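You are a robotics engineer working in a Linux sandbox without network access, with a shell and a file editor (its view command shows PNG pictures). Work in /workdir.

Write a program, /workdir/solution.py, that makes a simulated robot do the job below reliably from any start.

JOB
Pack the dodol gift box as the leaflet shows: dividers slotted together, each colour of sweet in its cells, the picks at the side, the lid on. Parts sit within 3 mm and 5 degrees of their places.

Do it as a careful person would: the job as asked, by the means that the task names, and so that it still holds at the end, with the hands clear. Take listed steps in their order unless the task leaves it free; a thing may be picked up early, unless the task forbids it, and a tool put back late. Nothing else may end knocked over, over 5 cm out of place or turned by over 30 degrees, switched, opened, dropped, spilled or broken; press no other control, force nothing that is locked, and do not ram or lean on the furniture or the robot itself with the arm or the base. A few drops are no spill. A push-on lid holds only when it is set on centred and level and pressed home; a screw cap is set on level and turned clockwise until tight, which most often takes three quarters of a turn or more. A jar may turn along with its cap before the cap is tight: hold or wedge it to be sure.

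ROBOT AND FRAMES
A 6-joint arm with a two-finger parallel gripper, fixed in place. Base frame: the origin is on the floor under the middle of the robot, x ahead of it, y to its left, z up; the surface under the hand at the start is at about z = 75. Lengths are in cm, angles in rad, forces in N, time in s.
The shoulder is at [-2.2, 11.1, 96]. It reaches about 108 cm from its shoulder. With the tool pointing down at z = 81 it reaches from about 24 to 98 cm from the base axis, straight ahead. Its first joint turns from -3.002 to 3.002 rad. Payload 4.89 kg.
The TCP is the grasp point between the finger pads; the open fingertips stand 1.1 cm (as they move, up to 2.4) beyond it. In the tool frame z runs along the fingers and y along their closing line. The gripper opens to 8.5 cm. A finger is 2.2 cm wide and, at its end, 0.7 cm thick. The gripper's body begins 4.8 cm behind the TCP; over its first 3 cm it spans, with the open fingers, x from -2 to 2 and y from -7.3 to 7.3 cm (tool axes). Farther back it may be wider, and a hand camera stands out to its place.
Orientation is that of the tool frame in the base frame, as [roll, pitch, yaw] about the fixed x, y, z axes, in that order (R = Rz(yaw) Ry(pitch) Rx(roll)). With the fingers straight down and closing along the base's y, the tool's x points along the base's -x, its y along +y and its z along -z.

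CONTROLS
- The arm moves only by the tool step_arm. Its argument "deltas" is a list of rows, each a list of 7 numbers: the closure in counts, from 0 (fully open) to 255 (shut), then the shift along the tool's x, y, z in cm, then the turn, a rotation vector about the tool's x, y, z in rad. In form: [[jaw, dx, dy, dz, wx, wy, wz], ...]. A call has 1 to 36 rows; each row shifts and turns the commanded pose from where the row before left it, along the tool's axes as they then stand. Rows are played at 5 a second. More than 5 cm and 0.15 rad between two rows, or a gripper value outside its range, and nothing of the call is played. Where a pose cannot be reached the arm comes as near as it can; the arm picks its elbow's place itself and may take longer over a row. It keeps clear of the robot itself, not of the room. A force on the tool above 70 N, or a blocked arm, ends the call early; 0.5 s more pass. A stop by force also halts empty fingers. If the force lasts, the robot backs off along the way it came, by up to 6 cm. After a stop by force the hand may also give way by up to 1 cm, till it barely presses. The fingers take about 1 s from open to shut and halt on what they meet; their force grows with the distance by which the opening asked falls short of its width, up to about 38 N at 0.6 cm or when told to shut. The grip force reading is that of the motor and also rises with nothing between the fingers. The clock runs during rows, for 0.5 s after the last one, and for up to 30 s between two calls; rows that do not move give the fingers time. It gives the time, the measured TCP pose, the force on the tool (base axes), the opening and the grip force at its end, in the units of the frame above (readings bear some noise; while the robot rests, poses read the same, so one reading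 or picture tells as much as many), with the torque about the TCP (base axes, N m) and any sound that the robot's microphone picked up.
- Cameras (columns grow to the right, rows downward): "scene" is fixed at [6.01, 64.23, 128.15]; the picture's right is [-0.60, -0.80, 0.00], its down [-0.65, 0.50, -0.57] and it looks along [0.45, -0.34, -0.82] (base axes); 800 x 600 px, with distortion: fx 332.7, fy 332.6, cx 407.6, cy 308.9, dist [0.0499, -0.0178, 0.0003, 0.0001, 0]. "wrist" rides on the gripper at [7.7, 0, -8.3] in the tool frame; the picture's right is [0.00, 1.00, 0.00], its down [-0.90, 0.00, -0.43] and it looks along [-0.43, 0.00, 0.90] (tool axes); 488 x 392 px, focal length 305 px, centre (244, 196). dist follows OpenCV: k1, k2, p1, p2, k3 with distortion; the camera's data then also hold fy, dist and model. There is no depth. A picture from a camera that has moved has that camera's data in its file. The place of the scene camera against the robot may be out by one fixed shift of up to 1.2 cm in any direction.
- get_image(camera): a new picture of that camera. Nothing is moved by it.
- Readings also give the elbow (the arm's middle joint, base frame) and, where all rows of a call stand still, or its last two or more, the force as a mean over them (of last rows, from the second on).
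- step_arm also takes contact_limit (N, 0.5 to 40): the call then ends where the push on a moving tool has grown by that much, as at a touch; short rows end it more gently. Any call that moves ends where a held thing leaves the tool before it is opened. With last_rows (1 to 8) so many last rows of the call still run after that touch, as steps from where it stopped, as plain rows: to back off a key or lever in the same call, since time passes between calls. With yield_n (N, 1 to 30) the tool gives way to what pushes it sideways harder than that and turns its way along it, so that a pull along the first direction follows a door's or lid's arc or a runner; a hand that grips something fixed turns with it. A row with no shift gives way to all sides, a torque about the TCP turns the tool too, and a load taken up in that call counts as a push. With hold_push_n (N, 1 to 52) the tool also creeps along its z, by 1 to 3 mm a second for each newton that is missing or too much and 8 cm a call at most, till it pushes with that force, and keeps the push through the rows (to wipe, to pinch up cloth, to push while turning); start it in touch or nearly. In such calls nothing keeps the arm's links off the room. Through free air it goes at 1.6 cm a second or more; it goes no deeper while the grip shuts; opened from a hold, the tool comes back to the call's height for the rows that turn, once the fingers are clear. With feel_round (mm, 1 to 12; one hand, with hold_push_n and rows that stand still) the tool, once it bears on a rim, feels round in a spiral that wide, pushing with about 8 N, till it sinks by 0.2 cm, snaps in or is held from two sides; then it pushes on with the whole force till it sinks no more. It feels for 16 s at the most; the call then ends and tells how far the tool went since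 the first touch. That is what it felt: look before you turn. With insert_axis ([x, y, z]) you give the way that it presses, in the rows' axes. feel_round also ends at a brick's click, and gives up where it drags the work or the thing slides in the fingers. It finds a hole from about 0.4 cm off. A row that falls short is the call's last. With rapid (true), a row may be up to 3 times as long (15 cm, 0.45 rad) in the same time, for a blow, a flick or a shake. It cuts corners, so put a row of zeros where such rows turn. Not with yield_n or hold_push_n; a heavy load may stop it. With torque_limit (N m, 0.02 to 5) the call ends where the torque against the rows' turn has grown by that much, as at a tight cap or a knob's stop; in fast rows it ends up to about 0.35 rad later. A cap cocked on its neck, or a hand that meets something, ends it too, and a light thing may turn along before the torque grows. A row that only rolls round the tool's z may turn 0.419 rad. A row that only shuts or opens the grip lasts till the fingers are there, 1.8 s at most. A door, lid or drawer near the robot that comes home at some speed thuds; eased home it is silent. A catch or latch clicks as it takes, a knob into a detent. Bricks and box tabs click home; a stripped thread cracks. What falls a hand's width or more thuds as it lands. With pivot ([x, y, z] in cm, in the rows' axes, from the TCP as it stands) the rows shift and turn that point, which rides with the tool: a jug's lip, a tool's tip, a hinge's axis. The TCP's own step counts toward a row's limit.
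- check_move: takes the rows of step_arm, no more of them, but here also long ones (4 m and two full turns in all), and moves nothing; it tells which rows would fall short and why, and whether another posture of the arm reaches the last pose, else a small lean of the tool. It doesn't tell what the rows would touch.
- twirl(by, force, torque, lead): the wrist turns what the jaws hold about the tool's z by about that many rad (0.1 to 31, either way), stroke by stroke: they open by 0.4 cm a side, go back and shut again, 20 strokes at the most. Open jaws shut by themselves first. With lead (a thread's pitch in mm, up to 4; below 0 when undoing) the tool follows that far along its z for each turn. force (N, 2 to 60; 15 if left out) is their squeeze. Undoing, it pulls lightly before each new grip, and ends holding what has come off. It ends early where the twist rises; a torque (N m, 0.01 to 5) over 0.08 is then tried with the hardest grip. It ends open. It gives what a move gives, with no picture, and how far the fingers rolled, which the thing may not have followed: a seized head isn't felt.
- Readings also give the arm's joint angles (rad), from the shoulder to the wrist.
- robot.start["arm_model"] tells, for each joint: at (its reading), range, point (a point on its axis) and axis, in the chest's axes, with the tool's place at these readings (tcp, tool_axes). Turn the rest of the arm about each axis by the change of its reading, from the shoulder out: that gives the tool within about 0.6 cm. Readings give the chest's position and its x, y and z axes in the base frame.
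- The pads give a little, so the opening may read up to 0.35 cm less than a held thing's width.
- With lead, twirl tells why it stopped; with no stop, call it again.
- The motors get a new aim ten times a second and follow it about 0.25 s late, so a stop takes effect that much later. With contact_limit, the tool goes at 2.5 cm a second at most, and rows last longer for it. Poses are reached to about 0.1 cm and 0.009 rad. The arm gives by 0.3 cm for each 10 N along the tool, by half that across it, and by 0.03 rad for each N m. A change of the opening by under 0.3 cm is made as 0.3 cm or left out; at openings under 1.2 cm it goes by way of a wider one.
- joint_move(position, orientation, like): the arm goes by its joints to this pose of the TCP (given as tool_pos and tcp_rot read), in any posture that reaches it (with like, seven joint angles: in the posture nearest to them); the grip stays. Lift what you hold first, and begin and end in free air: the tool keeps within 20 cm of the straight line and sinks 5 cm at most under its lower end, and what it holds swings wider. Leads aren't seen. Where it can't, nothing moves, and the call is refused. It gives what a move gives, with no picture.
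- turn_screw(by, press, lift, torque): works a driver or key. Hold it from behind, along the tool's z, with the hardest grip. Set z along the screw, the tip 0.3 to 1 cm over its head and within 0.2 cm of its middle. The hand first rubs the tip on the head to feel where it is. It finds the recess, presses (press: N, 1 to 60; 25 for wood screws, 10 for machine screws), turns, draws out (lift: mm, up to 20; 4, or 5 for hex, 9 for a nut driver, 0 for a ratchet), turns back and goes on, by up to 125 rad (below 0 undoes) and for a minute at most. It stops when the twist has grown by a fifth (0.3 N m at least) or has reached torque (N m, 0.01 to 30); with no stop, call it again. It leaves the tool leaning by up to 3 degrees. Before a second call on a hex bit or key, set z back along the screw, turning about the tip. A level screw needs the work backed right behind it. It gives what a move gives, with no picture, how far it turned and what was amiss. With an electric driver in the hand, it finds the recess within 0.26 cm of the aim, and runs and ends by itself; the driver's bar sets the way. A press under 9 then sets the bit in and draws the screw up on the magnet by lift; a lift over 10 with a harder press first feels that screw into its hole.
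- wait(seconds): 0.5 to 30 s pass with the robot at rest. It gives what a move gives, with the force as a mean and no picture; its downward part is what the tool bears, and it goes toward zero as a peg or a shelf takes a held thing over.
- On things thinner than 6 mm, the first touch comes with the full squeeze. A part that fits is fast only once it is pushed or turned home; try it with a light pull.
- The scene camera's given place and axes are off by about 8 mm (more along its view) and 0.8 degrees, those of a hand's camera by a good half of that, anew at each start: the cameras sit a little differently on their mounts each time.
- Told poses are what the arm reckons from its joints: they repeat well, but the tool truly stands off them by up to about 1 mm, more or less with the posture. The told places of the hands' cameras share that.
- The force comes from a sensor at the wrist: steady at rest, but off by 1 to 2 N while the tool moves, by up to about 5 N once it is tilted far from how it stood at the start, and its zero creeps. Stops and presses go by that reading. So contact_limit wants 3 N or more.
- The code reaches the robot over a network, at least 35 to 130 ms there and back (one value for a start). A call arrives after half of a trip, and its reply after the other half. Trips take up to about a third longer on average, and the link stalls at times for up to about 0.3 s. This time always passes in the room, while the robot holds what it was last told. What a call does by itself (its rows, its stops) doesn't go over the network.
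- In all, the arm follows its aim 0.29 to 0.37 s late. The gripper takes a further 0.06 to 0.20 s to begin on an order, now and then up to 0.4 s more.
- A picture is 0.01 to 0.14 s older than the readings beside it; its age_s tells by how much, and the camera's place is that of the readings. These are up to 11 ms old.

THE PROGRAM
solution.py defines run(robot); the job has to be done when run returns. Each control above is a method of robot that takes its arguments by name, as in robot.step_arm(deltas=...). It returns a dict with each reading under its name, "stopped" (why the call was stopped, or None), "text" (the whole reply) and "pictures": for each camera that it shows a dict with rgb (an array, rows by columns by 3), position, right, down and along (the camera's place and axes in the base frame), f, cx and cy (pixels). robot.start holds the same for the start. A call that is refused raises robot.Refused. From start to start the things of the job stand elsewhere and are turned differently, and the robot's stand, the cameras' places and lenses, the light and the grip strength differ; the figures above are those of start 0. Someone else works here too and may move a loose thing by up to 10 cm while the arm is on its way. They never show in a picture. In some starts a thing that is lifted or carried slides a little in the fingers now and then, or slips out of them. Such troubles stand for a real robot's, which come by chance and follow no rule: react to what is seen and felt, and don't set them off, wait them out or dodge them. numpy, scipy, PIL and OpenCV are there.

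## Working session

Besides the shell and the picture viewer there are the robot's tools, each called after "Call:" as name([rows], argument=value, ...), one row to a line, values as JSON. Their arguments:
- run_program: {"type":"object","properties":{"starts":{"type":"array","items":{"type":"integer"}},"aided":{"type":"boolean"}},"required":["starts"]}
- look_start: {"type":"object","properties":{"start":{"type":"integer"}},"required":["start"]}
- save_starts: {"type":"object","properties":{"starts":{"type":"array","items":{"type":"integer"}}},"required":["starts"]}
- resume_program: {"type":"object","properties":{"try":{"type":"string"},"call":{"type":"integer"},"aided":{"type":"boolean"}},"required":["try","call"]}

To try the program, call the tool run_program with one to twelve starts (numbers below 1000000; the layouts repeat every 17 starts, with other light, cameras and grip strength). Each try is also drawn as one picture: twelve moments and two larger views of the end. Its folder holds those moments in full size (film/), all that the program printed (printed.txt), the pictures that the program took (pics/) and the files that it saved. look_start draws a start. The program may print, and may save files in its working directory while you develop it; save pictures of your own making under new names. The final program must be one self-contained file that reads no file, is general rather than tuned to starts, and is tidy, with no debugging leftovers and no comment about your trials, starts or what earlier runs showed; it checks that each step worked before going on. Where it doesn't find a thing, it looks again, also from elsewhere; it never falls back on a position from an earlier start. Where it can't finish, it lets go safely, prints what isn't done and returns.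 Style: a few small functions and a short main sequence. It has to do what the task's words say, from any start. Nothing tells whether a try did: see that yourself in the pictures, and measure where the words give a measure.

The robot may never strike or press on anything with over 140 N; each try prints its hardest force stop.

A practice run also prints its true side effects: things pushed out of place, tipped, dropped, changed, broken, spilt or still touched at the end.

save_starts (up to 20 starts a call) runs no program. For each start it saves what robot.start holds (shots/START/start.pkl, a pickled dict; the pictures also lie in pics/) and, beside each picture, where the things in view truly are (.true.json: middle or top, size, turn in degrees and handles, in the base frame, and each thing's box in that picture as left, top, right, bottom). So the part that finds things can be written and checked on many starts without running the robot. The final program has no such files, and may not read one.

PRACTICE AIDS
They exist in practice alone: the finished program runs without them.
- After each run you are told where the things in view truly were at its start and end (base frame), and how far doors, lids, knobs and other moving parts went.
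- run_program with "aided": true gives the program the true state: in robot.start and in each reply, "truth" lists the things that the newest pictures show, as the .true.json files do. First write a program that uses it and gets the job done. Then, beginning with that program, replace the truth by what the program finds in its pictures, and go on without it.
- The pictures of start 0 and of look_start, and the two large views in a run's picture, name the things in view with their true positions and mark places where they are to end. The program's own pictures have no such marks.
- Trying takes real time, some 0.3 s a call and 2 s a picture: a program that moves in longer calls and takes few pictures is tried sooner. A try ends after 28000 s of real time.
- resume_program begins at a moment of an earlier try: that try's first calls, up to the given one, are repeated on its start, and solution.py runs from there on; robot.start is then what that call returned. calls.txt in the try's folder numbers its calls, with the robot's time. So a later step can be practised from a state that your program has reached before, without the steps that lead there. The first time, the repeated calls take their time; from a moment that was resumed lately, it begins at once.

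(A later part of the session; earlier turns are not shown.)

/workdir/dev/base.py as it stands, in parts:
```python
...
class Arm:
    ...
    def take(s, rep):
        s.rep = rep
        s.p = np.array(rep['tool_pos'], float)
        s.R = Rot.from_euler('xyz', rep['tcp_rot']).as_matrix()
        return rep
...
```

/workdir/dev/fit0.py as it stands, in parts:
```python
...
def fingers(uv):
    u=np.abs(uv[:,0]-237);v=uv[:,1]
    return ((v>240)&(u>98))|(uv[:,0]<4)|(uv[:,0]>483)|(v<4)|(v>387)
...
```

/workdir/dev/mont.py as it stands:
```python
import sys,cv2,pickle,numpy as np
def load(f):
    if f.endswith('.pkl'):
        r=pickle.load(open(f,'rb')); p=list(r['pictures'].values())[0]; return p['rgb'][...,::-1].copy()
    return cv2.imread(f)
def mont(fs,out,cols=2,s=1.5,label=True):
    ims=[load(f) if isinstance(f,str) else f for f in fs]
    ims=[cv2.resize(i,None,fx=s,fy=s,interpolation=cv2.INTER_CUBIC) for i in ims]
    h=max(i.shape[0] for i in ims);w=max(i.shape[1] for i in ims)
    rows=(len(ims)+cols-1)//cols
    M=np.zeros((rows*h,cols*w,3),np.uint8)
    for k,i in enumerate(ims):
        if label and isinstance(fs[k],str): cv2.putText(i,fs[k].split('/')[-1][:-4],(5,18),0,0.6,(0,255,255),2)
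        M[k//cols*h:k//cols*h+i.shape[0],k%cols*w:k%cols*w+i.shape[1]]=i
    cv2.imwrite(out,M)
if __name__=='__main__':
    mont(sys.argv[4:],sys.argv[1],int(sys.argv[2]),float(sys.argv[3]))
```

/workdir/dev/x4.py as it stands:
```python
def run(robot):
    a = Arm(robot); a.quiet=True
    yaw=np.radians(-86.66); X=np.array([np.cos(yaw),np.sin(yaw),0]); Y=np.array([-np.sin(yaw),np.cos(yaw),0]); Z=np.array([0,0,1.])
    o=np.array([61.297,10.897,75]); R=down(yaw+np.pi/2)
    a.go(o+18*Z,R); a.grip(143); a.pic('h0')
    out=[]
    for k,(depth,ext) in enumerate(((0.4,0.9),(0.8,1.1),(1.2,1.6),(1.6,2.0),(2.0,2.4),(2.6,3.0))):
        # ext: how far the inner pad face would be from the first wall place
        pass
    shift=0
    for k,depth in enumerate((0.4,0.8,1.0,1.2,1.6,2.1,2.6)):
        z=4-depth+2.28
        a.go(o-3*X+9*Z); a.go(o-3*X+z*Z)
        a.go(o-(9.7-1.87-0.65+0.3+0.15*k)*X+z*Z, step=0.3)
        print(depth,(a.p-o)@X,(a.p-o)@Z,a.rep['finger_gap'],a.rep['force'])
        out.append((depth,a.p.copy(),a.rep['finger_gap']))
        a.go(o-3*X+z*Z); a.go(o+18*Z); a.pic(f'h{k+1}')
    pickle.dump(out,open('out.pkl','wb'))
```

View /workdir/v.png

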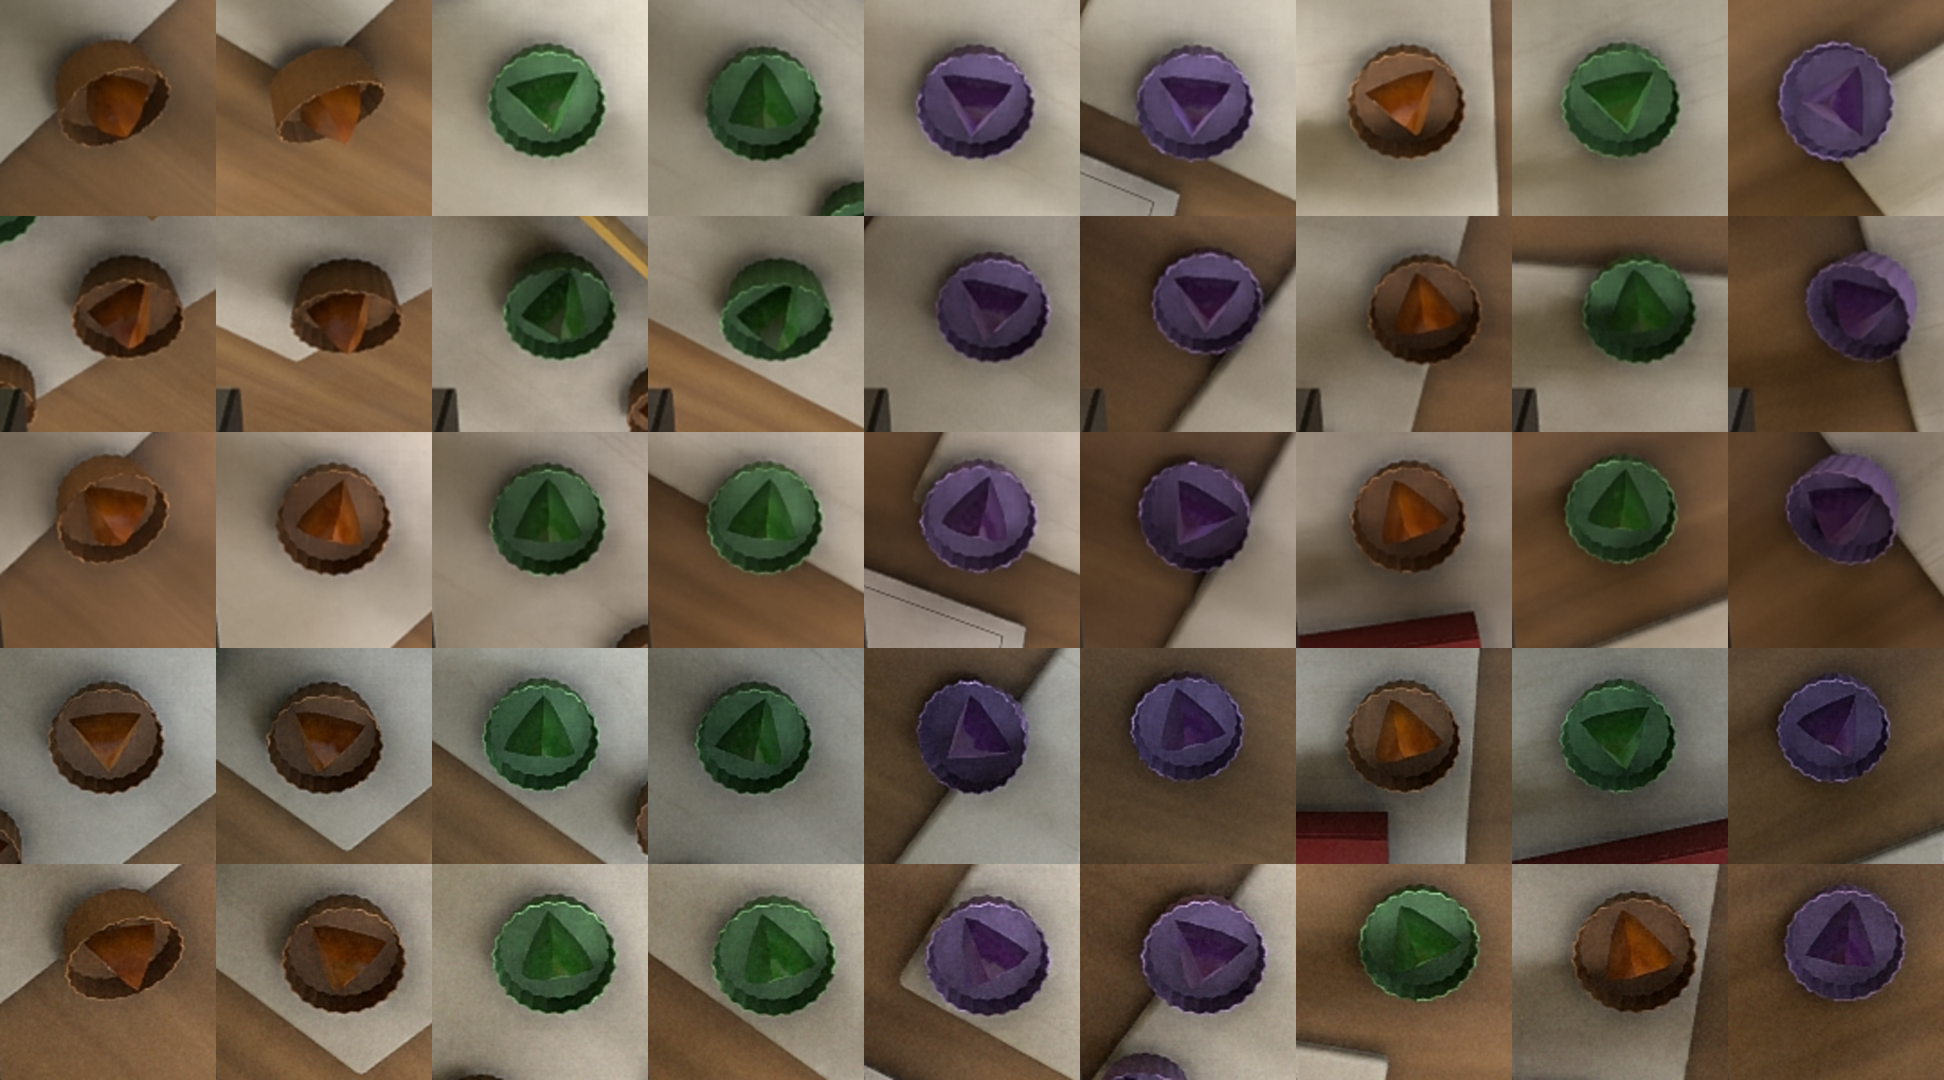

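View /workdir/v2.png

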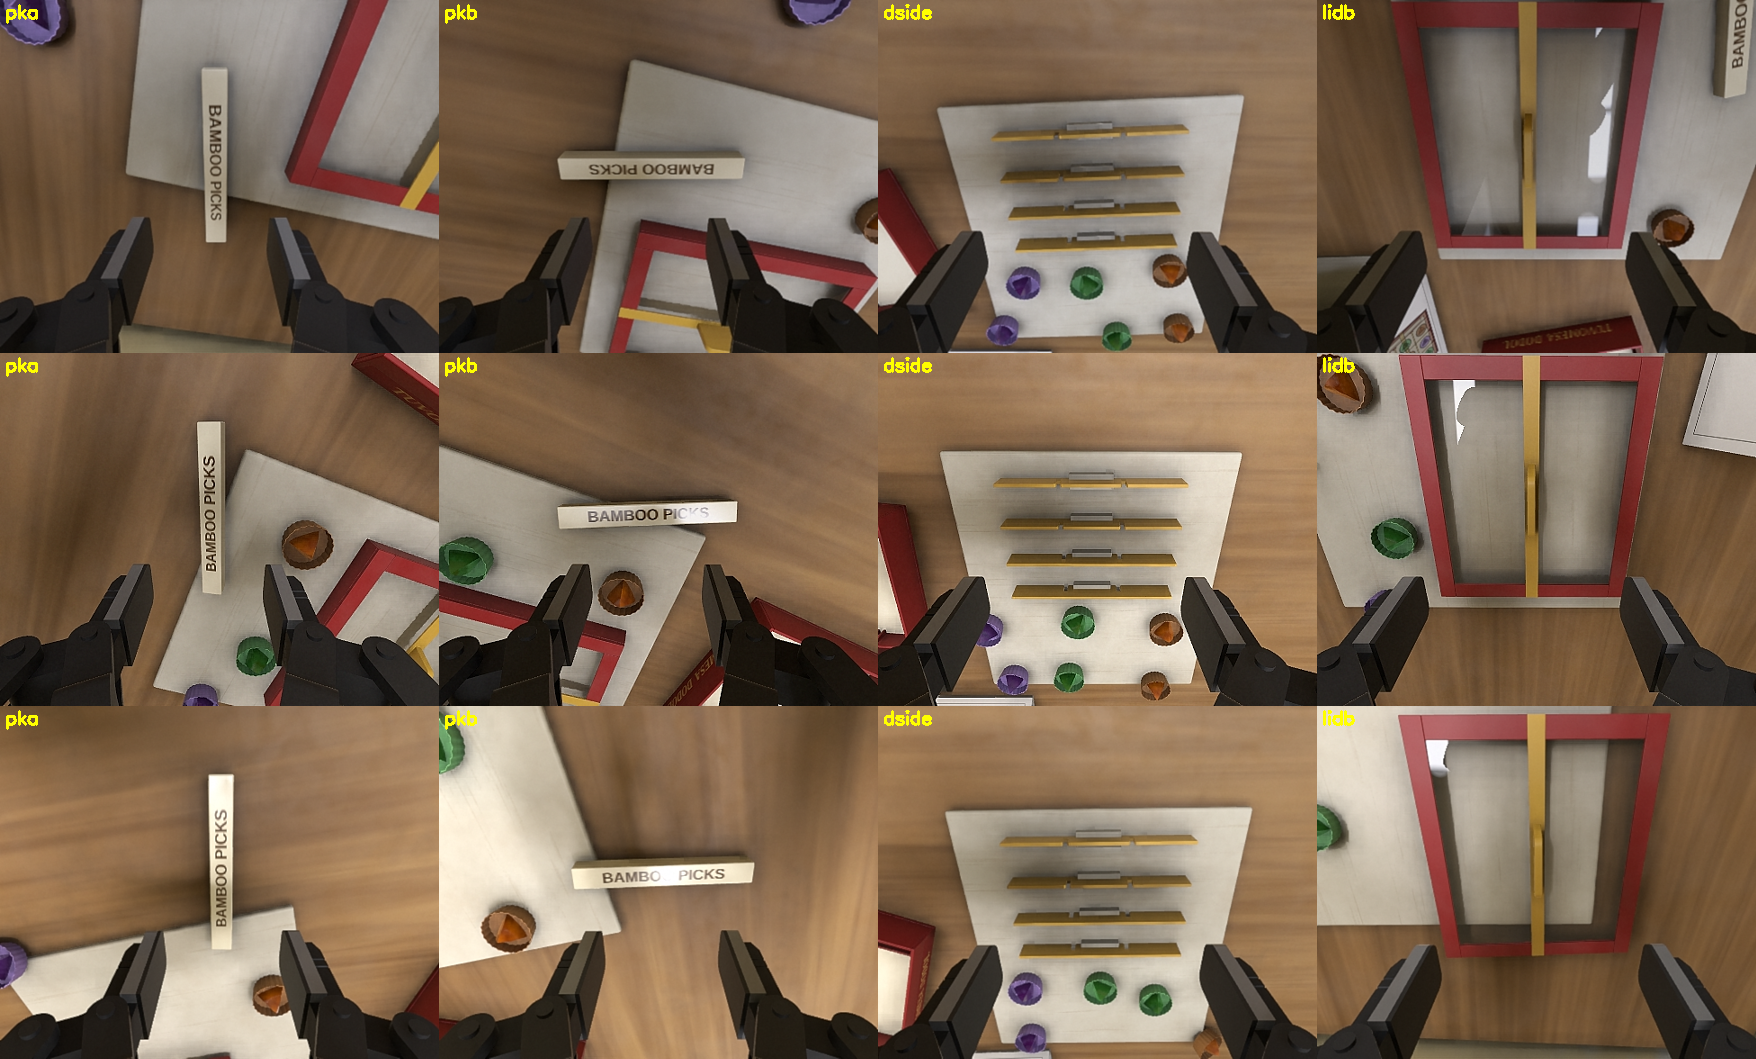

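```bash
cd /workdir; mkdir -p src; cat > src/a_geo.py <<'EOF'
"""Pack the dodol gift box: dividers, sweets by colour, bamboo picks, lid.

Everything is found with the wrist camera. A thing is first spotted by a flat template
and then measured by fitting the outline of a 3D model to the edges in the pictures.
Poses are 4 x 4 matrices in the base frame, in cm; a thing's origin is the middle of its foot.
"""
from itertools import product

import cv2
import numpy as np
from numpy.linalg import inv, norm
from scipy.spatial import ConvexHull
from scipy.spatial.transform import Rotation

TABLE = 75.0
UP = np.array([0.0, 0.0, 1.0])


# ---------------------------------------------------------------- poses

def pose(x=0.0, y=0.0, z=0.0, rx=0.0, ry=0.0, rz=0.0):
    """A shift and a rotation vector as a matrix."""
    m = np.eye(4)
    m[:3, :3], m[:3, 3] = Rotation.from_rotvec([rx, ry, rz]).as_matrix(), (x, y, z)
    return m


def twist(m):
    """The six numbers of a pose."""
    return np.r_[m[:3, 3], Rotation.from_matrix(m[:3, :3]).as_rotvec()]


def moved(m, points):
    return points @ m[:3, :3].T + m[:3, 3]


def wrap(angle, period=2 * np.pi):
    return (angle + period / 2) % period - period / 2


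def yaw_of(m):
    return np.arctan2(m[1, 0], m[0, 0])


def tilt_of(m):
    return np.arccos(np.clip(m[2, 2], -1, 1))


def apart(a, b):
    return norm(a[:2, 3] - b[:2, 3])


FLIP = pose(ry=np.pi)       # the tool pointing down, with the camera on the side of -x

EOF
cat > src/b_vision.py <<'EOF'

# ---------------------------------------------------------------- pictures

HUES = {'red': 0.0, 'brown': 1.0, 'gold': 1.3, 'green': 2.3, 'purple': -0.95}


def shade(rgb, colour):
    """How strongly each pixel shows a hue, whatever the light; for 'white', how bright it is."""
    log = np.log(rgb + 8)
    if colour not in HUES:
        return log.mean(-1)
    chroma = (log[..., 0] - log[..., 1] + 1j * (log[..., 1] - log[..., 2])) * np.exp(-1j * HUES[colour])
    return np.maximum(chroma.real - abs(chroma.imag), 0)


class Solid:
    """A convex piece of a model, with points along its edges."""

    def __init__(self, corners, colour=None, step=0.4):
        hull = ConvexHull(corners)
        self.colour, self.planes, rows = colour, hull.equations, []
        for i, j in ((i, j) for i, near in enumerate(hull.neighbors) for j in near if i < j):
            one, other = self.planes[i, :3], self.planes[j, :3]
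            if one @ other < 0.999:
                a, b = hull.points[np.intersect1d(hull.simplices[i], hull.simplices[j])]
                n = max(1, round(norm(b - a) / step))
                rows += [(a + (b - a) * (k + 0.5) / n, (b - a) / norm(b - a), one, other) for k in range(n)]
        self.points, self.tangents, self.one, self.other = np.array(rows).transpose(1, 0, 2)

    def outline(self, eye):
        """Which edge points lie on the outline as seen from the eye."""
        sight = eye - self.points
        return (sight * self.one).sum(1) * (sight * self.other).sum(1) < 0

    def depth(self, eye, rays):
        """Where each ray enters the solid, in lengths of the ray; infinite where it misses."""
        slope = rays @ self.planes[:, :3].T + 1e-12
        t = -(self.planes @ [*eye, 1]) / slope
        enter, leave = np.where(slope < 0, t, 0).max(1), np.where(slope > 0, t, np.inf).min(1)
        return np.where(enter < leave, enter, np.inf)


class Rim(Solid):
    """A thin bright ring, such as the edge of a paper cup."""

    def __init__(self, radius, height):
        self.colour = 'rim'
        self.one = self.other = ring(1, 0, 48)
        self.points, self.tangents = ring(radius, height, 48), np.cross(UP, self.one)

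    def outline(self, eye):
        return np.ones(len(self.points), bool)

    def depth(self, eye, rays):
        return np.full(len(rays), np.inf)


def block(x, y, z, colour=None, step=0.4):
    return Solid(list(product(x, y, z)), colour, step)


def ring(radius, height, count):
    a = np.arange(count) * 2 * np.pi / count
    return np.c_[radius * np.cos(a), radius * np.sin(a), np.full(count, height)]


def fingertip(gap):
    """How far the fingertips stand beyond the TCP."""
    return np.interp(gap, [1.6, 2.6, 3.85, 4.85, 6.25, 8.5], [2.42, 2.39, 2.27, 2.15, 1.85, 1.1])


class Camera:
    """What is learnt about the wrist camera: its colour balance and how it sits on its mount."""
    gain = np.ones(3)
    mount = np.eye(4)


class View:
    """One picture with the poses of the camera and of the tool."""

    def __init__(self, picture, tool, gap, camera):
        self.raw, self.tool, self.camera = picture['rgb'].astype(np.float32), tool, camera
        self.f, self.centre = picture['f'], np.array([picture['cx'], picture['cy']])
        u, _, vt = np.linalg.svd(np.c_[picture['right'], picture['down'], picture['along']])
        self.told = pose(*picture['position'])
        self.told[:3, :3] = u @ vt
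        tip = fingertip(gap)
        self.fingers = [block(x, side * (gap / 2 + np.array(y)), z, step=9) for side in (1, -1) for x, y, z in (
            ((-1.2, 1.2), (-0.05, 1.4), (-3, tip + 0.1)), ((-2.1, 2.1), (0.2, 6), (-4, tip - 3.3)))]

    def eye(self, mount=None):
        return self.told @ (self.camera.mount if mount is None else mount)

    def pixels(self, points, mount=None):
        p = moved(inv(self.eye(mount)), points)
        return self.centre + self.f * p[..., :2] / np.maximum(p[..., 2:], 0.1)

    def rays(self, uv):
        return np.c_[(uv - self.centre) / self.f, np.ones(len(uv))] @ self.eye()[:3, :3].T

    def clear(self, uv):
        """Which pixels lie in the picture and are not hidden by the fingers."""
        eye, rays = moved(inv(self.tool), self.eye()[:3, 3]), self.rays(uv) @ self.tool[:3, :3]
        free = np.isinf([finger.depth(eye, rays) for finger in self.fingers]).all(0)
        return free & (uv > 2).all(1) & (uv < np.array(self.raw.shape[1::-1]) - 3).all(1)

    def colours(self, uv):
        return self.camera.gain * cv2.remap(self.raw, uv.astype(np.float32), None, cv2.INTER_LINEAR,
                                            borderMode=cv2.BORDER_REPLICATE)


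def white_balance(views):
    """Gains that make the brightest things (mats, paper, the box's floor) grey."""
    rgb = np.vstack([view.raw.reshape(-1, 3)[::7] for view in views])
    white = np.median(rgb[rgb.min(1) > np.percentile(rgb.min(1), 90)], 0)
    return 190 / white


# ---------------------------------------------------------------- measuring by outlines

def outline(model, at, view):
    """The visible outline of a model: its points, their pixels, outward normals and colours."""
    eye, found = moved(inv(at), view.eye()[:3, 3]), []
    for solid in model:
        on = solid.outline(eye)
        points = solid.points[on]
        uv, ahead, outward = (view.pixels(moved(at, points + 0.01 * d))
                              for d in (0, solid.tangents[on], (solid.one + solid.other)[on]))
        normal = (ahead - uv)[:, ::-1] * (1, -1)
        normal *= (np.sign(((outward - uv) * normal).sum(1)) / (norm(normal, axis=1) + 1e-9))[:, None]
        keep = view.clear(uv + 2 * normal) & view.clear(uv - 2 * normal)
        rays = view.rays(uv + 2.5 * normal) @ at[:3, :3]
        far = norm(points - eye, axis=1) / norm(rays, axis=1)
        for other in model:
            if other is not solid and other.colour == solid.colour:
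                keep &= np.isinf(other.depth(eye, rays))
            elif other is not solid:
                keep &= other.depth(eye, rays) > far - 0.3
        found.append((points[keep], uv[keep], normal[keep], np.full(keep.sum(), solid.colour, object)))
    return [np.concatenate(column) for column in zip(*found)]


def find_edges(view, uv, normal, colour, reach):
    """How far along each normal the picture shows the edge (px), and how clearly (0 to 1)."""
    s = np.arange(-reach - 2, reach + 2.1, 0.5)
    line, side = uv[:, None] + s[:, None] * normal[:, None], normal[:, None, ::-1] * (1, -1)
    rgb = np.mean([view.colours(line + k * side) for k in (-1.2, 0, 1.2)], 0)
    clearness = np.zeros((len(uv), len(s) - 8))
    for name in set(colour):
        f = shade(rgb[colour == name], name)
        clearness[colour == name] = (f[:, 4:-4] - np.maximum(f[:, :-8], f[:, 8:]) * 0.7 - np.minimum(f[:, :-8], f[:, 8:]) * 0.3
                                     if name == 'rim' else f[:, 1:-7] - f[:, 7:-1]) / CONTRAST.get(name, 0.3)
    best = (clearness * (1 - 0.4 * (s[4:-4] / reach) ** 2)).argmax(1)
    rows = np.arange(len(uv))
    near = rgb[rows[:, None], best[:, None] + np.arange(9)]
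    slope = np.maximum(np.einsum('nkc,nc->nk', np.diff(near, axis=1), near[:, 8] - near[:, 0]), 0) ** 2
    peak = np.maximum(near.sum(2) - np.median(near.sum(2), axis=1, keepdims=True), 0)
    fine = np.where(colour == 'rim', peak @ np.arange(-2, 2.1, 0.5) / (peak.sum(1) + 1e-6),
                    slope @ np.arange(-1.75, 2, 0.5) / (slope.sum(1) + 1e-6))
    return s[best + 4] + fine, np.clip(clearness[rows, best], 0, 1)


CONTRAST = {'rim': 0.12, 'white': 0.15}


def fit(model, at, views, freedom, reaches=(8, 4, 2, 2), mount_freedom=(0,) * 6):
    """Move a model until its outline lies on the edges in the views.

    freedom: how far the pose may be off along and about the thing's axes (0 holds it).
    Returns the pose and the share of the outline that the pictures confirm.
    """
    spread, camera = np.r_[freedom, mount_freedom], views[0].camera
    free, x, first, mount = np.flatnonzero(spread), np.zeros(12), at, camera.mount
    for reach in reaches:
        seen = []
        for view in views:
            points, uv, normal, colour = outline(model, at, view)
            if len(uv):
                offset, weight = find_edges(view, uv, normal, colour, reach)
                seen.append((view, points, uv + offset[:, None] * normal, normal, weight))
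        if not seen:
            return at, 0.0

        def misfit(x):
            thing, sitting = first @ pose(*x[:6]), mount @ pose(*x[6:])
            return np.concatenate([((view.pixels(moved(thing, points), sitting) - uv) * normal).sum(1)
                                   for view, points, uv, normal, _ in seen])

        weight, error = np.concatenate([s[4] for s in seen]), misfit(x)
        slopes = np.array([misfit(x + 1e-4 * np.eye(12)[k]) - error for k in free]).T / 1e-4
        step = np.zeros(len(free))
        for scale in np.geomspace(reach, 0.2 * reach, 6):
            trust = weight ** 2 / (1 + ((error + slopes @ step) / scale) ** 2) ** 2
            step = -np.linalg.solve(slopes.T * trust @ slopes + np.diag(spread[free] ** -2.0),
                                    slopes.T * trust @ error + x[free] / spread[free] ** 2)
        x[free] += step
        at, camera.mount = first @ pose(*x[:6]), mount @ pose(*x[6:])
    return at, (weight * np.exp(-(error + slopes @ step) ** 2 / 2)).sum() / max(len(weight), 20)

EOF
cat > src/c_things.py <<'EOF'

def frame(x, y, width, z, colour):
    """Four walls round a rectangle of half sizes x and y."""
    return [wall for s in (1, -1) for wall in (block((s * x, s * (x - width)), (-y, y), z, colour),
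                                               block((-x, x), (s * y, s * (y - width)), z, colour))]

BOX = frame(9.95, 8.7, 0.25, (0, 4), 'red') + [block((7.2, 7.45), (-8.45, 8.45), (0.4, 2.4), 'red'),
                                               block((-9.7, 9.7), (-8.45, 8.45), (0, 0.4), 'floor')]
EOF
cat > dev/lib.py <<'EOF'
import sys,glob,pickle,time,os
for f in sorted(glob.glob('/workdir/src/[a-c]_*.py')): exec(compile(open(f).read(),f,'exec'))
sys.path.insert(0,'/workdir/dev')
from mont import mont
NOM=np.eye(4); NOM[:3,:3]=np.array([[0,1,0],[-0.9023,0,-0.4311],[-0.4311,0,0.9023]]).T; NOM[:3,3]=[7.7,0,-8.3]
def tool_of(r):
    m=pose(*r['tool_pos']); m[:3,:3]=Rotation.from_euler('xyz',r['tcp_rot']).as_matrix(); return m
def view(f,cam,gap=None):
    r=pickle.load(open(f,'rb')); p=r['pictures']['wrist']
    if 'arm' in r: v=View(p,tool_of(r['arm']),r['arm']['finger_gap'],cam)
    else:
        v=View(p,np.eye(4),gap,cam); v.tool=v.told@inv(NOM)
    v.truth=r.get('truth'); v.name=f; return v
def tpose(t):
    h=t['size'][2]/2
    return pose(*t['centre'],0,0,np.radians(t['yaw']))@pose(z=-h)
def truths(views):
    T=[]
    for v in views:
        for t in v.truth or []:
            if not any(q['name']==t['name'] and norm(np.subtract(q['centre'],t['centre']))<1 for q in T): T.append(t)
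    return T
def draw(v,model,at,s=2,crop=None,gain=1.0):
    im=cv2.resize(np.clip(v.raw*v.camera.gain*gain,0,255).astype(np.uint8)[...,::-1].copy(),None,fx=s,fy=s,interpolation=cv2.INTER_CUBIC)
    if model is not None:
        pts,uv,n,c=outline(model,at,v)
        for u in uv: cv2.circle(im,tuple(np.round((u+.5)*s-.5).astype(int).tolist()),1,(255,255,0),-1)
    if crop:
        c=np.round(v.pixels(moved(at,np.array([[0,0,1.5]])))[0]*s).astype(int); k=int(crop*s)
        im=cv2.copyMakeBorder(im,k,k,k,k,0); c=np.clip(c,0,[488*s,392*s]); im=im[c[1]:c[1]+2*k,c[0]:c[0]+2*k]
    return im
DIRS=[d for d in sorted(glob.glob('/workdir/runs/00[89]_*')) if not d.endswith('32')]
np.set_printoptions(suppress=True,linewidth=160,precision=3)
EOF
cat > dev/t1.py <<'EOF'
from lib import *
out={}
for d in DIRS:
    cam=Camera(); sv=[view(f'{d}/survey{k}.pkl',cam) for k in range(6)]; cam.gain=white_balance(sv)
    vs=[view(f'{d}/cal{k}.pkl',cam) for k in range(4)]
    t=[t for t in truths(sv) if 'gift' in t['name']][0]; b=tpose(t); t0=time.time()
    b1,s1=fit(BOX,b,vs[:1],(2,2,0,0,0,.1),(20,12,8,4))
    b2,s=fit(BOX,b1,vs,(2,2,0,0,0,.1),(25,20,12,8,4,2,2),(.6,.6,.6,.015,.015,.015))
    print(d[-7:],cam.gain,round(s1,2),round(s,2),twist(inv(b)@b2)[[0,1]],(b2-b)[:2,3],round(np.degrees(twist(inv(b)@b2)[5]),2),twist(cam.mount),round(time.time()-t0,1))
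    out[d]=(cam.gain,cam.mount,b2)
pickle.dump(out,open('/workdir/dev/cal.pkl','wb'))
mont([draw(v,BOX,b2) for v in vs],'/workdir/v.png',2,0.8)
EOF
cd dev; python3 t1.py
```

```text
_start1 [0.864 0.856 0.872] 0.49 0.88 [0.02  0.057] [-0.013 -0.059] 0.33 [ 0.045  0.489 -0.595 -0.001  0.003 -0.004] 0.2
_start4 [0.909 0.931 0.99 ] 0.59 0.91 [-0.091  0.054] [-0.106  0.007] 0.06 [-0.052  0.248 -0.619  0.009  0.001 -0.003] 0.2
_start5 [1.061 1.056 1.086] 0.54 0.92 [0.083 0.094] [-0.121  0.031] 0.38 [ 0.063  0.047 -0.221 -0.006  0.002  0.003] 0.2
_start8 [0.833 0.868 0.918] 0.79 0.87 [0.022 0.072] [-0.048 -0.059] -0.23 [ 0.004 -0.302  0.021  0.005 -0.008  0.019] 0.2
start19 [0.844 0.88  0.96 ] 0.54 0.92 [-0.135  0.139] [-0.147  0.126] -0.37 [-0.119 -0.227 -0.598  0.004  0.004 -0.003] 0.2
start20 [0.841 0.86  0.909] 0.68 0.89 [0.004 0.138] [-0.004 -0.138] -0.47 [ 0.44   0.451 -0.038 -0.002 -0.012 -0.002] 0.2
start23 [0.964 1.022 1.092] 0.46 0.91 [0.104 0.084] [ 0.059 -0.12 ] -0.53 [-0.502 -0.01  -0.61  -0.003 -0.004  0.   ] 0.2
start24 [0.884 0.931 1.016] 0.56 0.93 [-0.117  0.097] [0.086 0.125] 0.12 [-0.173  0.334 -0.338  0.     0.004 -0.015] 0.2
start26 [0.826 0.844 0.872] 0.43 0.93 [ 0.11  -0.006] [-0.011 -0.11 ] -0.45 [ 0.177 -0.455  1.413 -0.005 -0.004  0.001] 0.2
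start27 [0.922 0.936 0.941] 0.64 0.94 [-0.048  0.11 ] [-0.071  0.097] -0.51 [ 0.412 -0.07   0.193  0.001  0.003 -0.004] 0.2
start28 [0.872 0.936 0.99 ] 0.57 0.91 [0.138 0.084] [-0.051  0.154] -0.33 [-0.056  0.214 -0.347 -0.002 -0.001 -0.   ] 0.2
start29 [0.876 0.922 0.979] 0.63 0.92 [ 0.068 -0.061] [ 0.055 -0.073] -0.23 [ 0.047  0.687  0.618 -0.     0.001  0.005] 0.2
start30 [0.913 0.95  1.   ] 0.59 0.92 [-0.093 -0.031] [-0.096 -0.021] 0.5 [ 0.546  0.253 -0.289  0.006  0.003 -0.002] 0.2
start31 [0.826 0.864 0.927] 0.48 0.9 [-0.076 -0.033] [0.066 0.05 ] -0.54 [-0.243  0.227  0.997  0.004 -0.007  0.003] 0.2
start33 [0.88  0.892 0.941] 0.65 0.94 [-0.076  0.044] [-0.082  0.031] -0.17 [ 0.171  0.31  -0.085 -0.002 -0.007 -0.006] 0.2
```

```bash
cd /workdir/dev; cat > t2.py <<'EOF'
from lib import *
cal=pickle.load(open('cal.pkl','rb'))
S={}
def add(n,v,P):
    uv=v.pixels(P); ok=v.clear(uv)
    if ok.any(): S.setdefault(n,[]).append(v.colours(uv[ok][None])[0])
for d in DIRS:
    cam=Camera(); cam.gain,cam.mount,box=cal[d]
    sv=[view(f'{d}/survey{k}.pkl',cam) for k in range(6)]; T=truths(sv)
    sw=sorted([t for t in T if 'sweet' in t['name']],key=lambda t:-t['centre'][1])
    for k,t in enumerate(sw):
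        if t['tilt']: continue
        c=t['name'].split()[0]; at=tpose(t)
        for v in [view(f'{d}/sw{k}a.pkl',cam)]:
            add(c+'_pyr',v,moved(at,ring(0.3,1.8,12))); add(c+'_cup',v,moved(at,ring(1.2,0.9,6)[1::2]))
            add('mat' if t['centre'][2]>77 else 'wood',v,moved(at,ring(3.2,0,8)))
        for v in sv: add(c+'_far',v,moved(at,ring(0.2,1.6,3)))
    v=view(f'{d}/dside.pkl',cam)
    for t in T:
        if 'divider' in t['name']: add('gold',v,moved(tpose(t),np.array([[x,0,1.3] for x in (-7,-5,5,7)])))
        if 'lid' in t['name']:
            v2=view(f'{d}/lidb.pkl',cam); add('lid',v2,moved(tpose(t),np.array([[x,y,2.0] for x in (-5,0,5) for y in (-8.3,8.3)]))); add('ribbon',v2,moved(tpose(t),np.array([[x,0,2.1] for x in (-7,-5,5,7)])))
        if 'packet' in t['name']:
            v2=view(f'{d}/pka.pkl',cam); add('packet',v2,moved(tpose(t),np.array([[x,0,1.6] for x in (-5.5,5.5)])))
    v=view(f'{d}/cal0.pkl',cam); add('box',v,moved(box,np.array([[x,y,2.9] for x in (-6,0,6) for y in (-8.45,8.45)]))); add('floor',v,moved(box,ring(3,0.4,8)))
for n in sorted(S):
    a=np.vstack(S[n]); L=np.log(a+8); z=L[:,0]-L[:,1]+1j*(L[:,1]-L[:,2]); h=np.angle(z.mean())
    print(f'{n:12s}',np.median(a,0).round(),'mag',np.percentile(abs(z),[5,25,50,75,95]),'hue',h+np.percentile(np.angle(z*np.exp(-1j*h)),[5,25,50,75,95]))
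EOF
python3 t2.py; cat > t3.py <<'EOF'
from lib import *
cal=pickle.load(open('cal.pkl','rb'))
ims=[]
for d in (DIRS[0],DIRS[2],DIRS[6]):
    cam=Camera(); cam.gain,cam.mount,box=cal[d]
    for k in (4,6,8):
      for s in 'ab':
        f=f'{d}/sw{k}{s}.pkl'
        if not os.path.exists(f): continue
        v=view(f,cam); t=min([t for t in v.truth if 'sweet' in t['name']],key=lambda t:norm(np.array(t['centre'][:2])-(v.tool@pose(x=4.5*(s=='b'),z=9))[:2,3]))
        ims.append(draw(v,None,tpose(t),4,45,1.3))
mont(ims[:15],'../v.png',5,1)
EOF
python3 t3.py
```

```text
box          [83. 42. 37.] mag [0.413 0.495 0.603 0.707 0.862] hue [0.077 0.114 0.162 0.233 0.268]
brown_cup    [77. 56. 43.] mag [0.31  0.334 0.365 0.402 0.538] hue [0.637 0.717 0.769 0.812 0.887]
brown_far    [104.  54.  17.] mag [0.729 0.897 1.1   1.291 1.568] hue [0.757 0.896 0.994 1.055 1.128]
brown_pyr    [91. 49. 19.] mag [0.479 0.702 0.954 1.265 1.639] hue [0.588 0.78  0.953 1.062 1.147]
floor        [175. 169. 154.] mag [0.07  0.082 0.09  0.098 0.108] hue [1.024 1.134 1.193 1.224 1.289]
gold         [97. 77. 38.] mag [0.508 0.594 0.643 0.688 0.818] hue [1.196 1.225 1.244 1.264 1.294]
green_cup    [48. 73. 52.] mag [0.427 0.461 0.483 0.505 0.544] hue [2.345 2.434 2.462 2.484 2.517]
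green_far    [37. 74. 30.] mag [0.722 0.855 0.978 1.085 1.212] hue [2.142 2.21  2.246 2.279 2.338]
green_pyr    [32. 62. 23.] mag [0.493 0.778 1.01  1.119 1.278] hue [2.036 2.154 2.209 2.255 2.34 ]
lid          [115.  45.  45.] mag [0.573 0.618 0.817 0.88  0.942] hue [-0.153 -0.101 -0.008  0.046  0.135]
mat          [123. 120. 113.] mag [0.02  0.039 0.066 0.127 0.403] hue [0.827 1.038 1.221 1.388 1.7  ]
packet       [186. 183. 172.] mag [0.031 0.043 0.065 0.091 0.11 ] hue [1.168 1.296 1.349 1.432 2.156]
purple_cup   [65. 56. 87.] mag [0.385 0.41  0.423 0.439 0.457] hue [-1.296 -1.267 -1.25  -1.221 -1.2  ]
purple_far   [55. 33. 73.] mag [0.558 0.701 0.815 0.94  1.098] hue [-1.1   -1.041 -1.012 -0.983 -0.948]
purple_pyr   [51. 31. 64.] mag [0.421 0.578 0.734 0.881 1.06 ] hue [-1.069 -1.007 -0.979 -0.942 -0.862]
ribbon       [143. 116.  59.] mag [0.511 0.547 0.599 0.773 0.869] hue [1.208 1.242 1.269 1.283 1.305]
wood         [82. 65. 48.] mag [0.211 0.306 0.332 0.385 0.447] hue [0.735 0.835 0.888 0.945 1.031]
```

View /workdir/v.png

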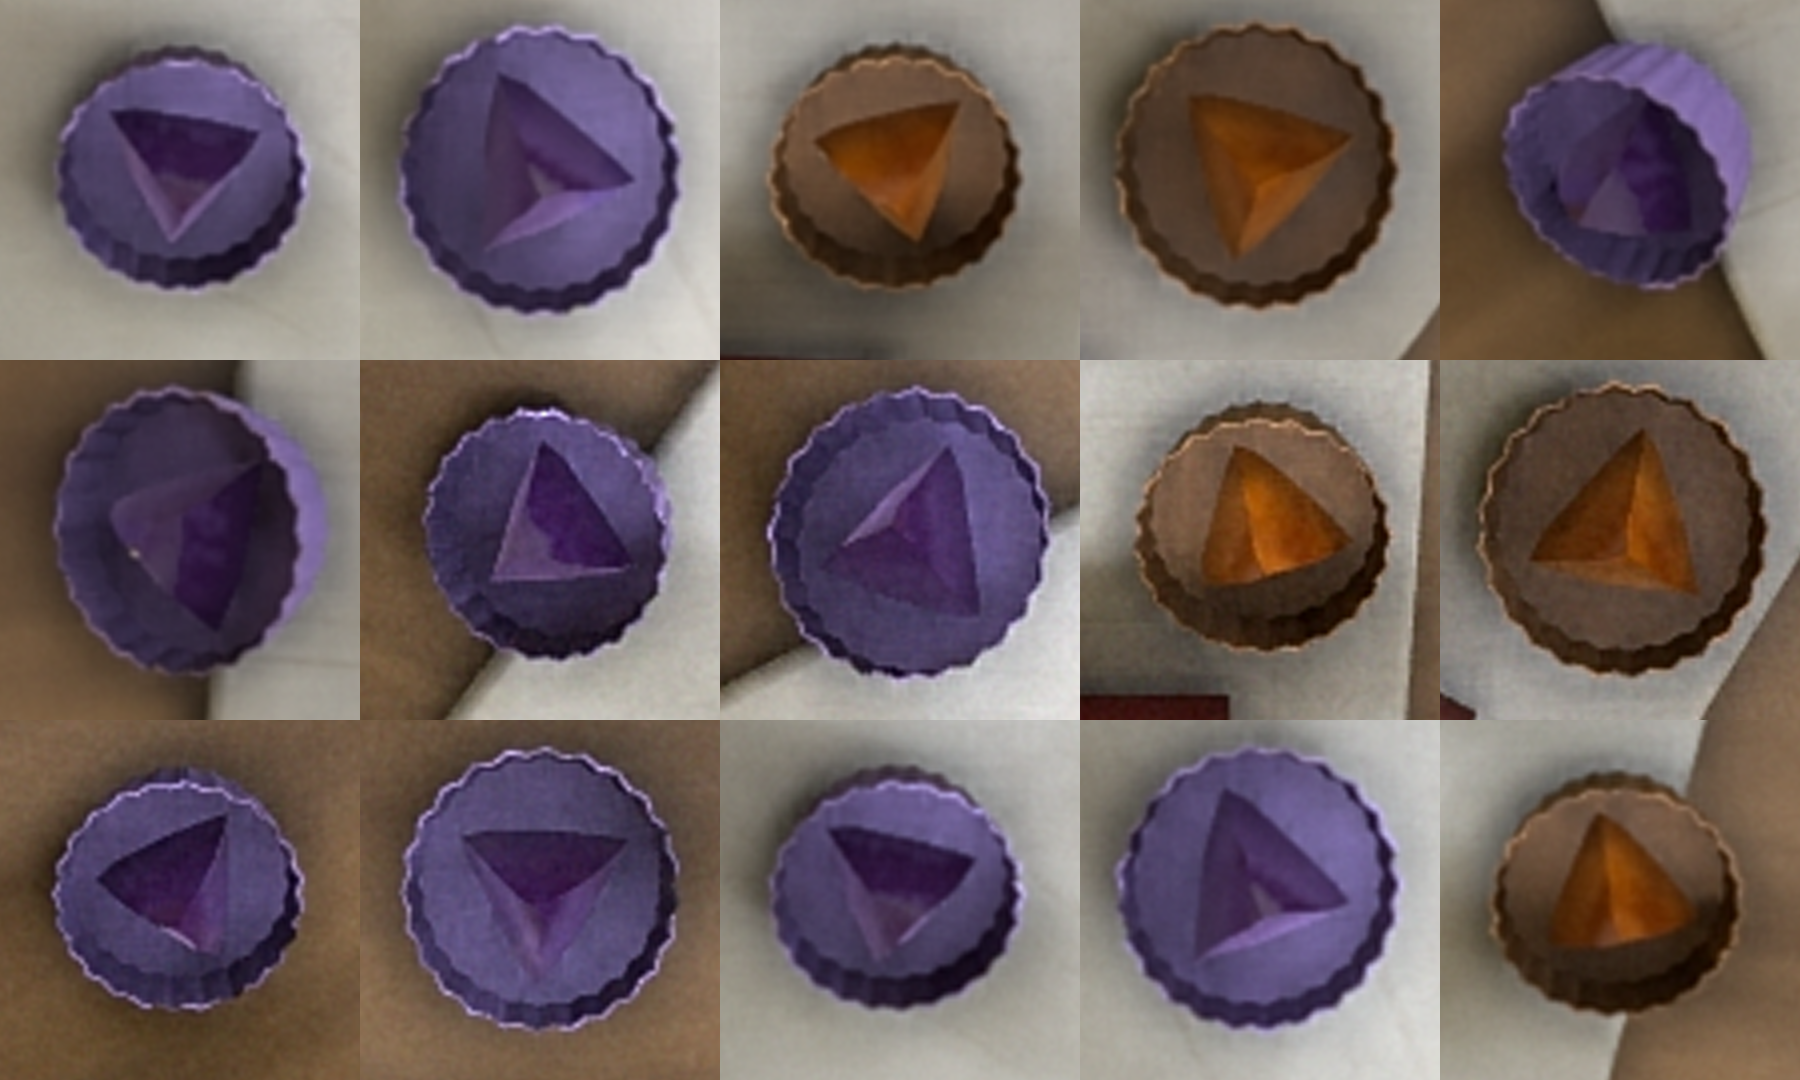

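```bash
cd /workdir/dev; sed -i "s/^HUES = .*/HUES = {'red': 0.0, 'brown': 1.0, 'gold': 1.3, 'green': 2.15, 'purple': -0.9}/" ../src/b_vision.py; cat > t4.py <<'EOF'
from lib import *
from scipy.optimize import least_squares
cal=pickle.load(open('cal.pkl','rb'))
data=[]
for d in DIRS:
    cam=Camera(); cam.gain,cam.mount,box=cal[d]
    T=truths([view(f'{d}/survey{k}.pkl',cam) for k in range(6)])
    sw=sorted([t for t in T if 'sweet' in t['name']],key=lambda t:-t['centre'][1])
    for k,t in enumerate(sw):
        vs=[view(f,cam) for f in (f'{d}/sw{k}a.pkl',f'{d}/sw{k}b.pkl') if os.path.exists(f)]
        if not t['tilt']: data.append((t['name'].split()[0],tpose(t),vs))
def pyr(q,c): return Solid(np.vstack([ring(q[0],q[1],3),ring(q[2],1.9,3),[[0,0,q[3]]]]),c,0.2)
q=np.array([1.35,0.8,0.75,2.9,1.87,1.5])
for it in range(4):
    obs=[];sc=[]
    M={c:[pyr(q,c),Rim(q[4],q[5])] for c in ('brown','green','purple')}
    for c,at,vs in data:
        a,s=fit(M[c],at,vs,(.2,.2,0,0,0,0),(4,3,2)); sc.append(s)
        for v in vs:
            P,uv,n,col=outline(M[c],a,v); o,w=find_edges(v,uv,n,col,3 if it<2 else 2)
            obs.append((v,a,P,uv+o[:,None]*n,n,w,col=='rim'))
    q0=q.copy()
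    def warp(P,rim,q):
        P=P.copy(); z=P[:,2]
        kz=[q0[1],1.9,q0[3]]; r0=np.interp(z,kz,[q0[0],q0[2],1e-9]); r1=np.interp(z,kz,[q[0],q[2],1e-9]); z1=np.interp(z,kz,[q[1],1.9,q[3]])
        s=np.where(rim,q[4]/q0[4],r1/r0); return np.c_[P[:,:2]*s[:,None],np.where(rim,q[5],z1)]
    def res(q): return np.concatenate([w*((v.pixels(moved(a,warp(P,rim,q)))-uv)*n).sum(1) for v,a,P,uv,n,w,rim in obs])
    q=least_squares(res,q,loss='cauchy',f_scale=0.7).x
    print(q,np.percentile(sc,[0,10,50,90]),np.median(abs(res(q))))
M={c:[pyr(q,c),Rim(q[4],q[5])] for c in ('brown','green','purple')}
E=[];ims=[]
for c,at,vs in data:
    a,s=fit(M[c],at,vs,(.5,.5,.5,.3,.3,.3),(4,3,2,2)); e=twist(inv(at)@a); 
    a1,s1=fit(M[c],at,vs[:1],(.5,.5,.5,.3,.3,.3),(4,3,2,2)); e1=twist(inv(at)@a1)
    E.append([*e[:3],*np.degrees(e[3:]),s,*e1[:3],*np.degrees(e1[3:]),s1])
    if len(ims)<15 and len(E)%7==0: ims.append(draw(vs[0],M[c],a,4,45,1.3))
E=np.array(E); print(E.mean(0)); print(E.std(0)); print(abs(E).max(0))
mont(ims,'../v.png',5,0.8)
EOF
python3 t4.py
```

```text
[1.449 0.713 0.772 2.787 1.926 1.653] [0.353 0.385 0.44  0.525] 0.8650340501623002
[1.523 0.747 0.784 2.794 1.944 1.67 ] [0.558 0.604 0.657 0.743] 0.5120141596034911
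[1.533 0.762 0.794 2.796 1.946 1.677] [0.562 0.635 0.702 0.775] 0.4696010583018061
[1.534 0.773 0.798 2.805 1.945 1.685] [0.552 0.633 0.704 0.772] 0.46032392930941446
[-0.025  0.009  0.07   0.03   0.427 -0.881  0.73  -0.023  0.006  0.02  -0.094  0.396 -0.844  0.757]
[0.108 0.111 0.098 1.754 1.492 1.288 0.049 0.109 0.107 0.146 1.452 1.421 1.373 0.053]
[0.234 0.261 0.259 4.593 3.97  5.006 0.827 0.247 0.261 0.392 4.356 4.06  5.006 0.879]
```

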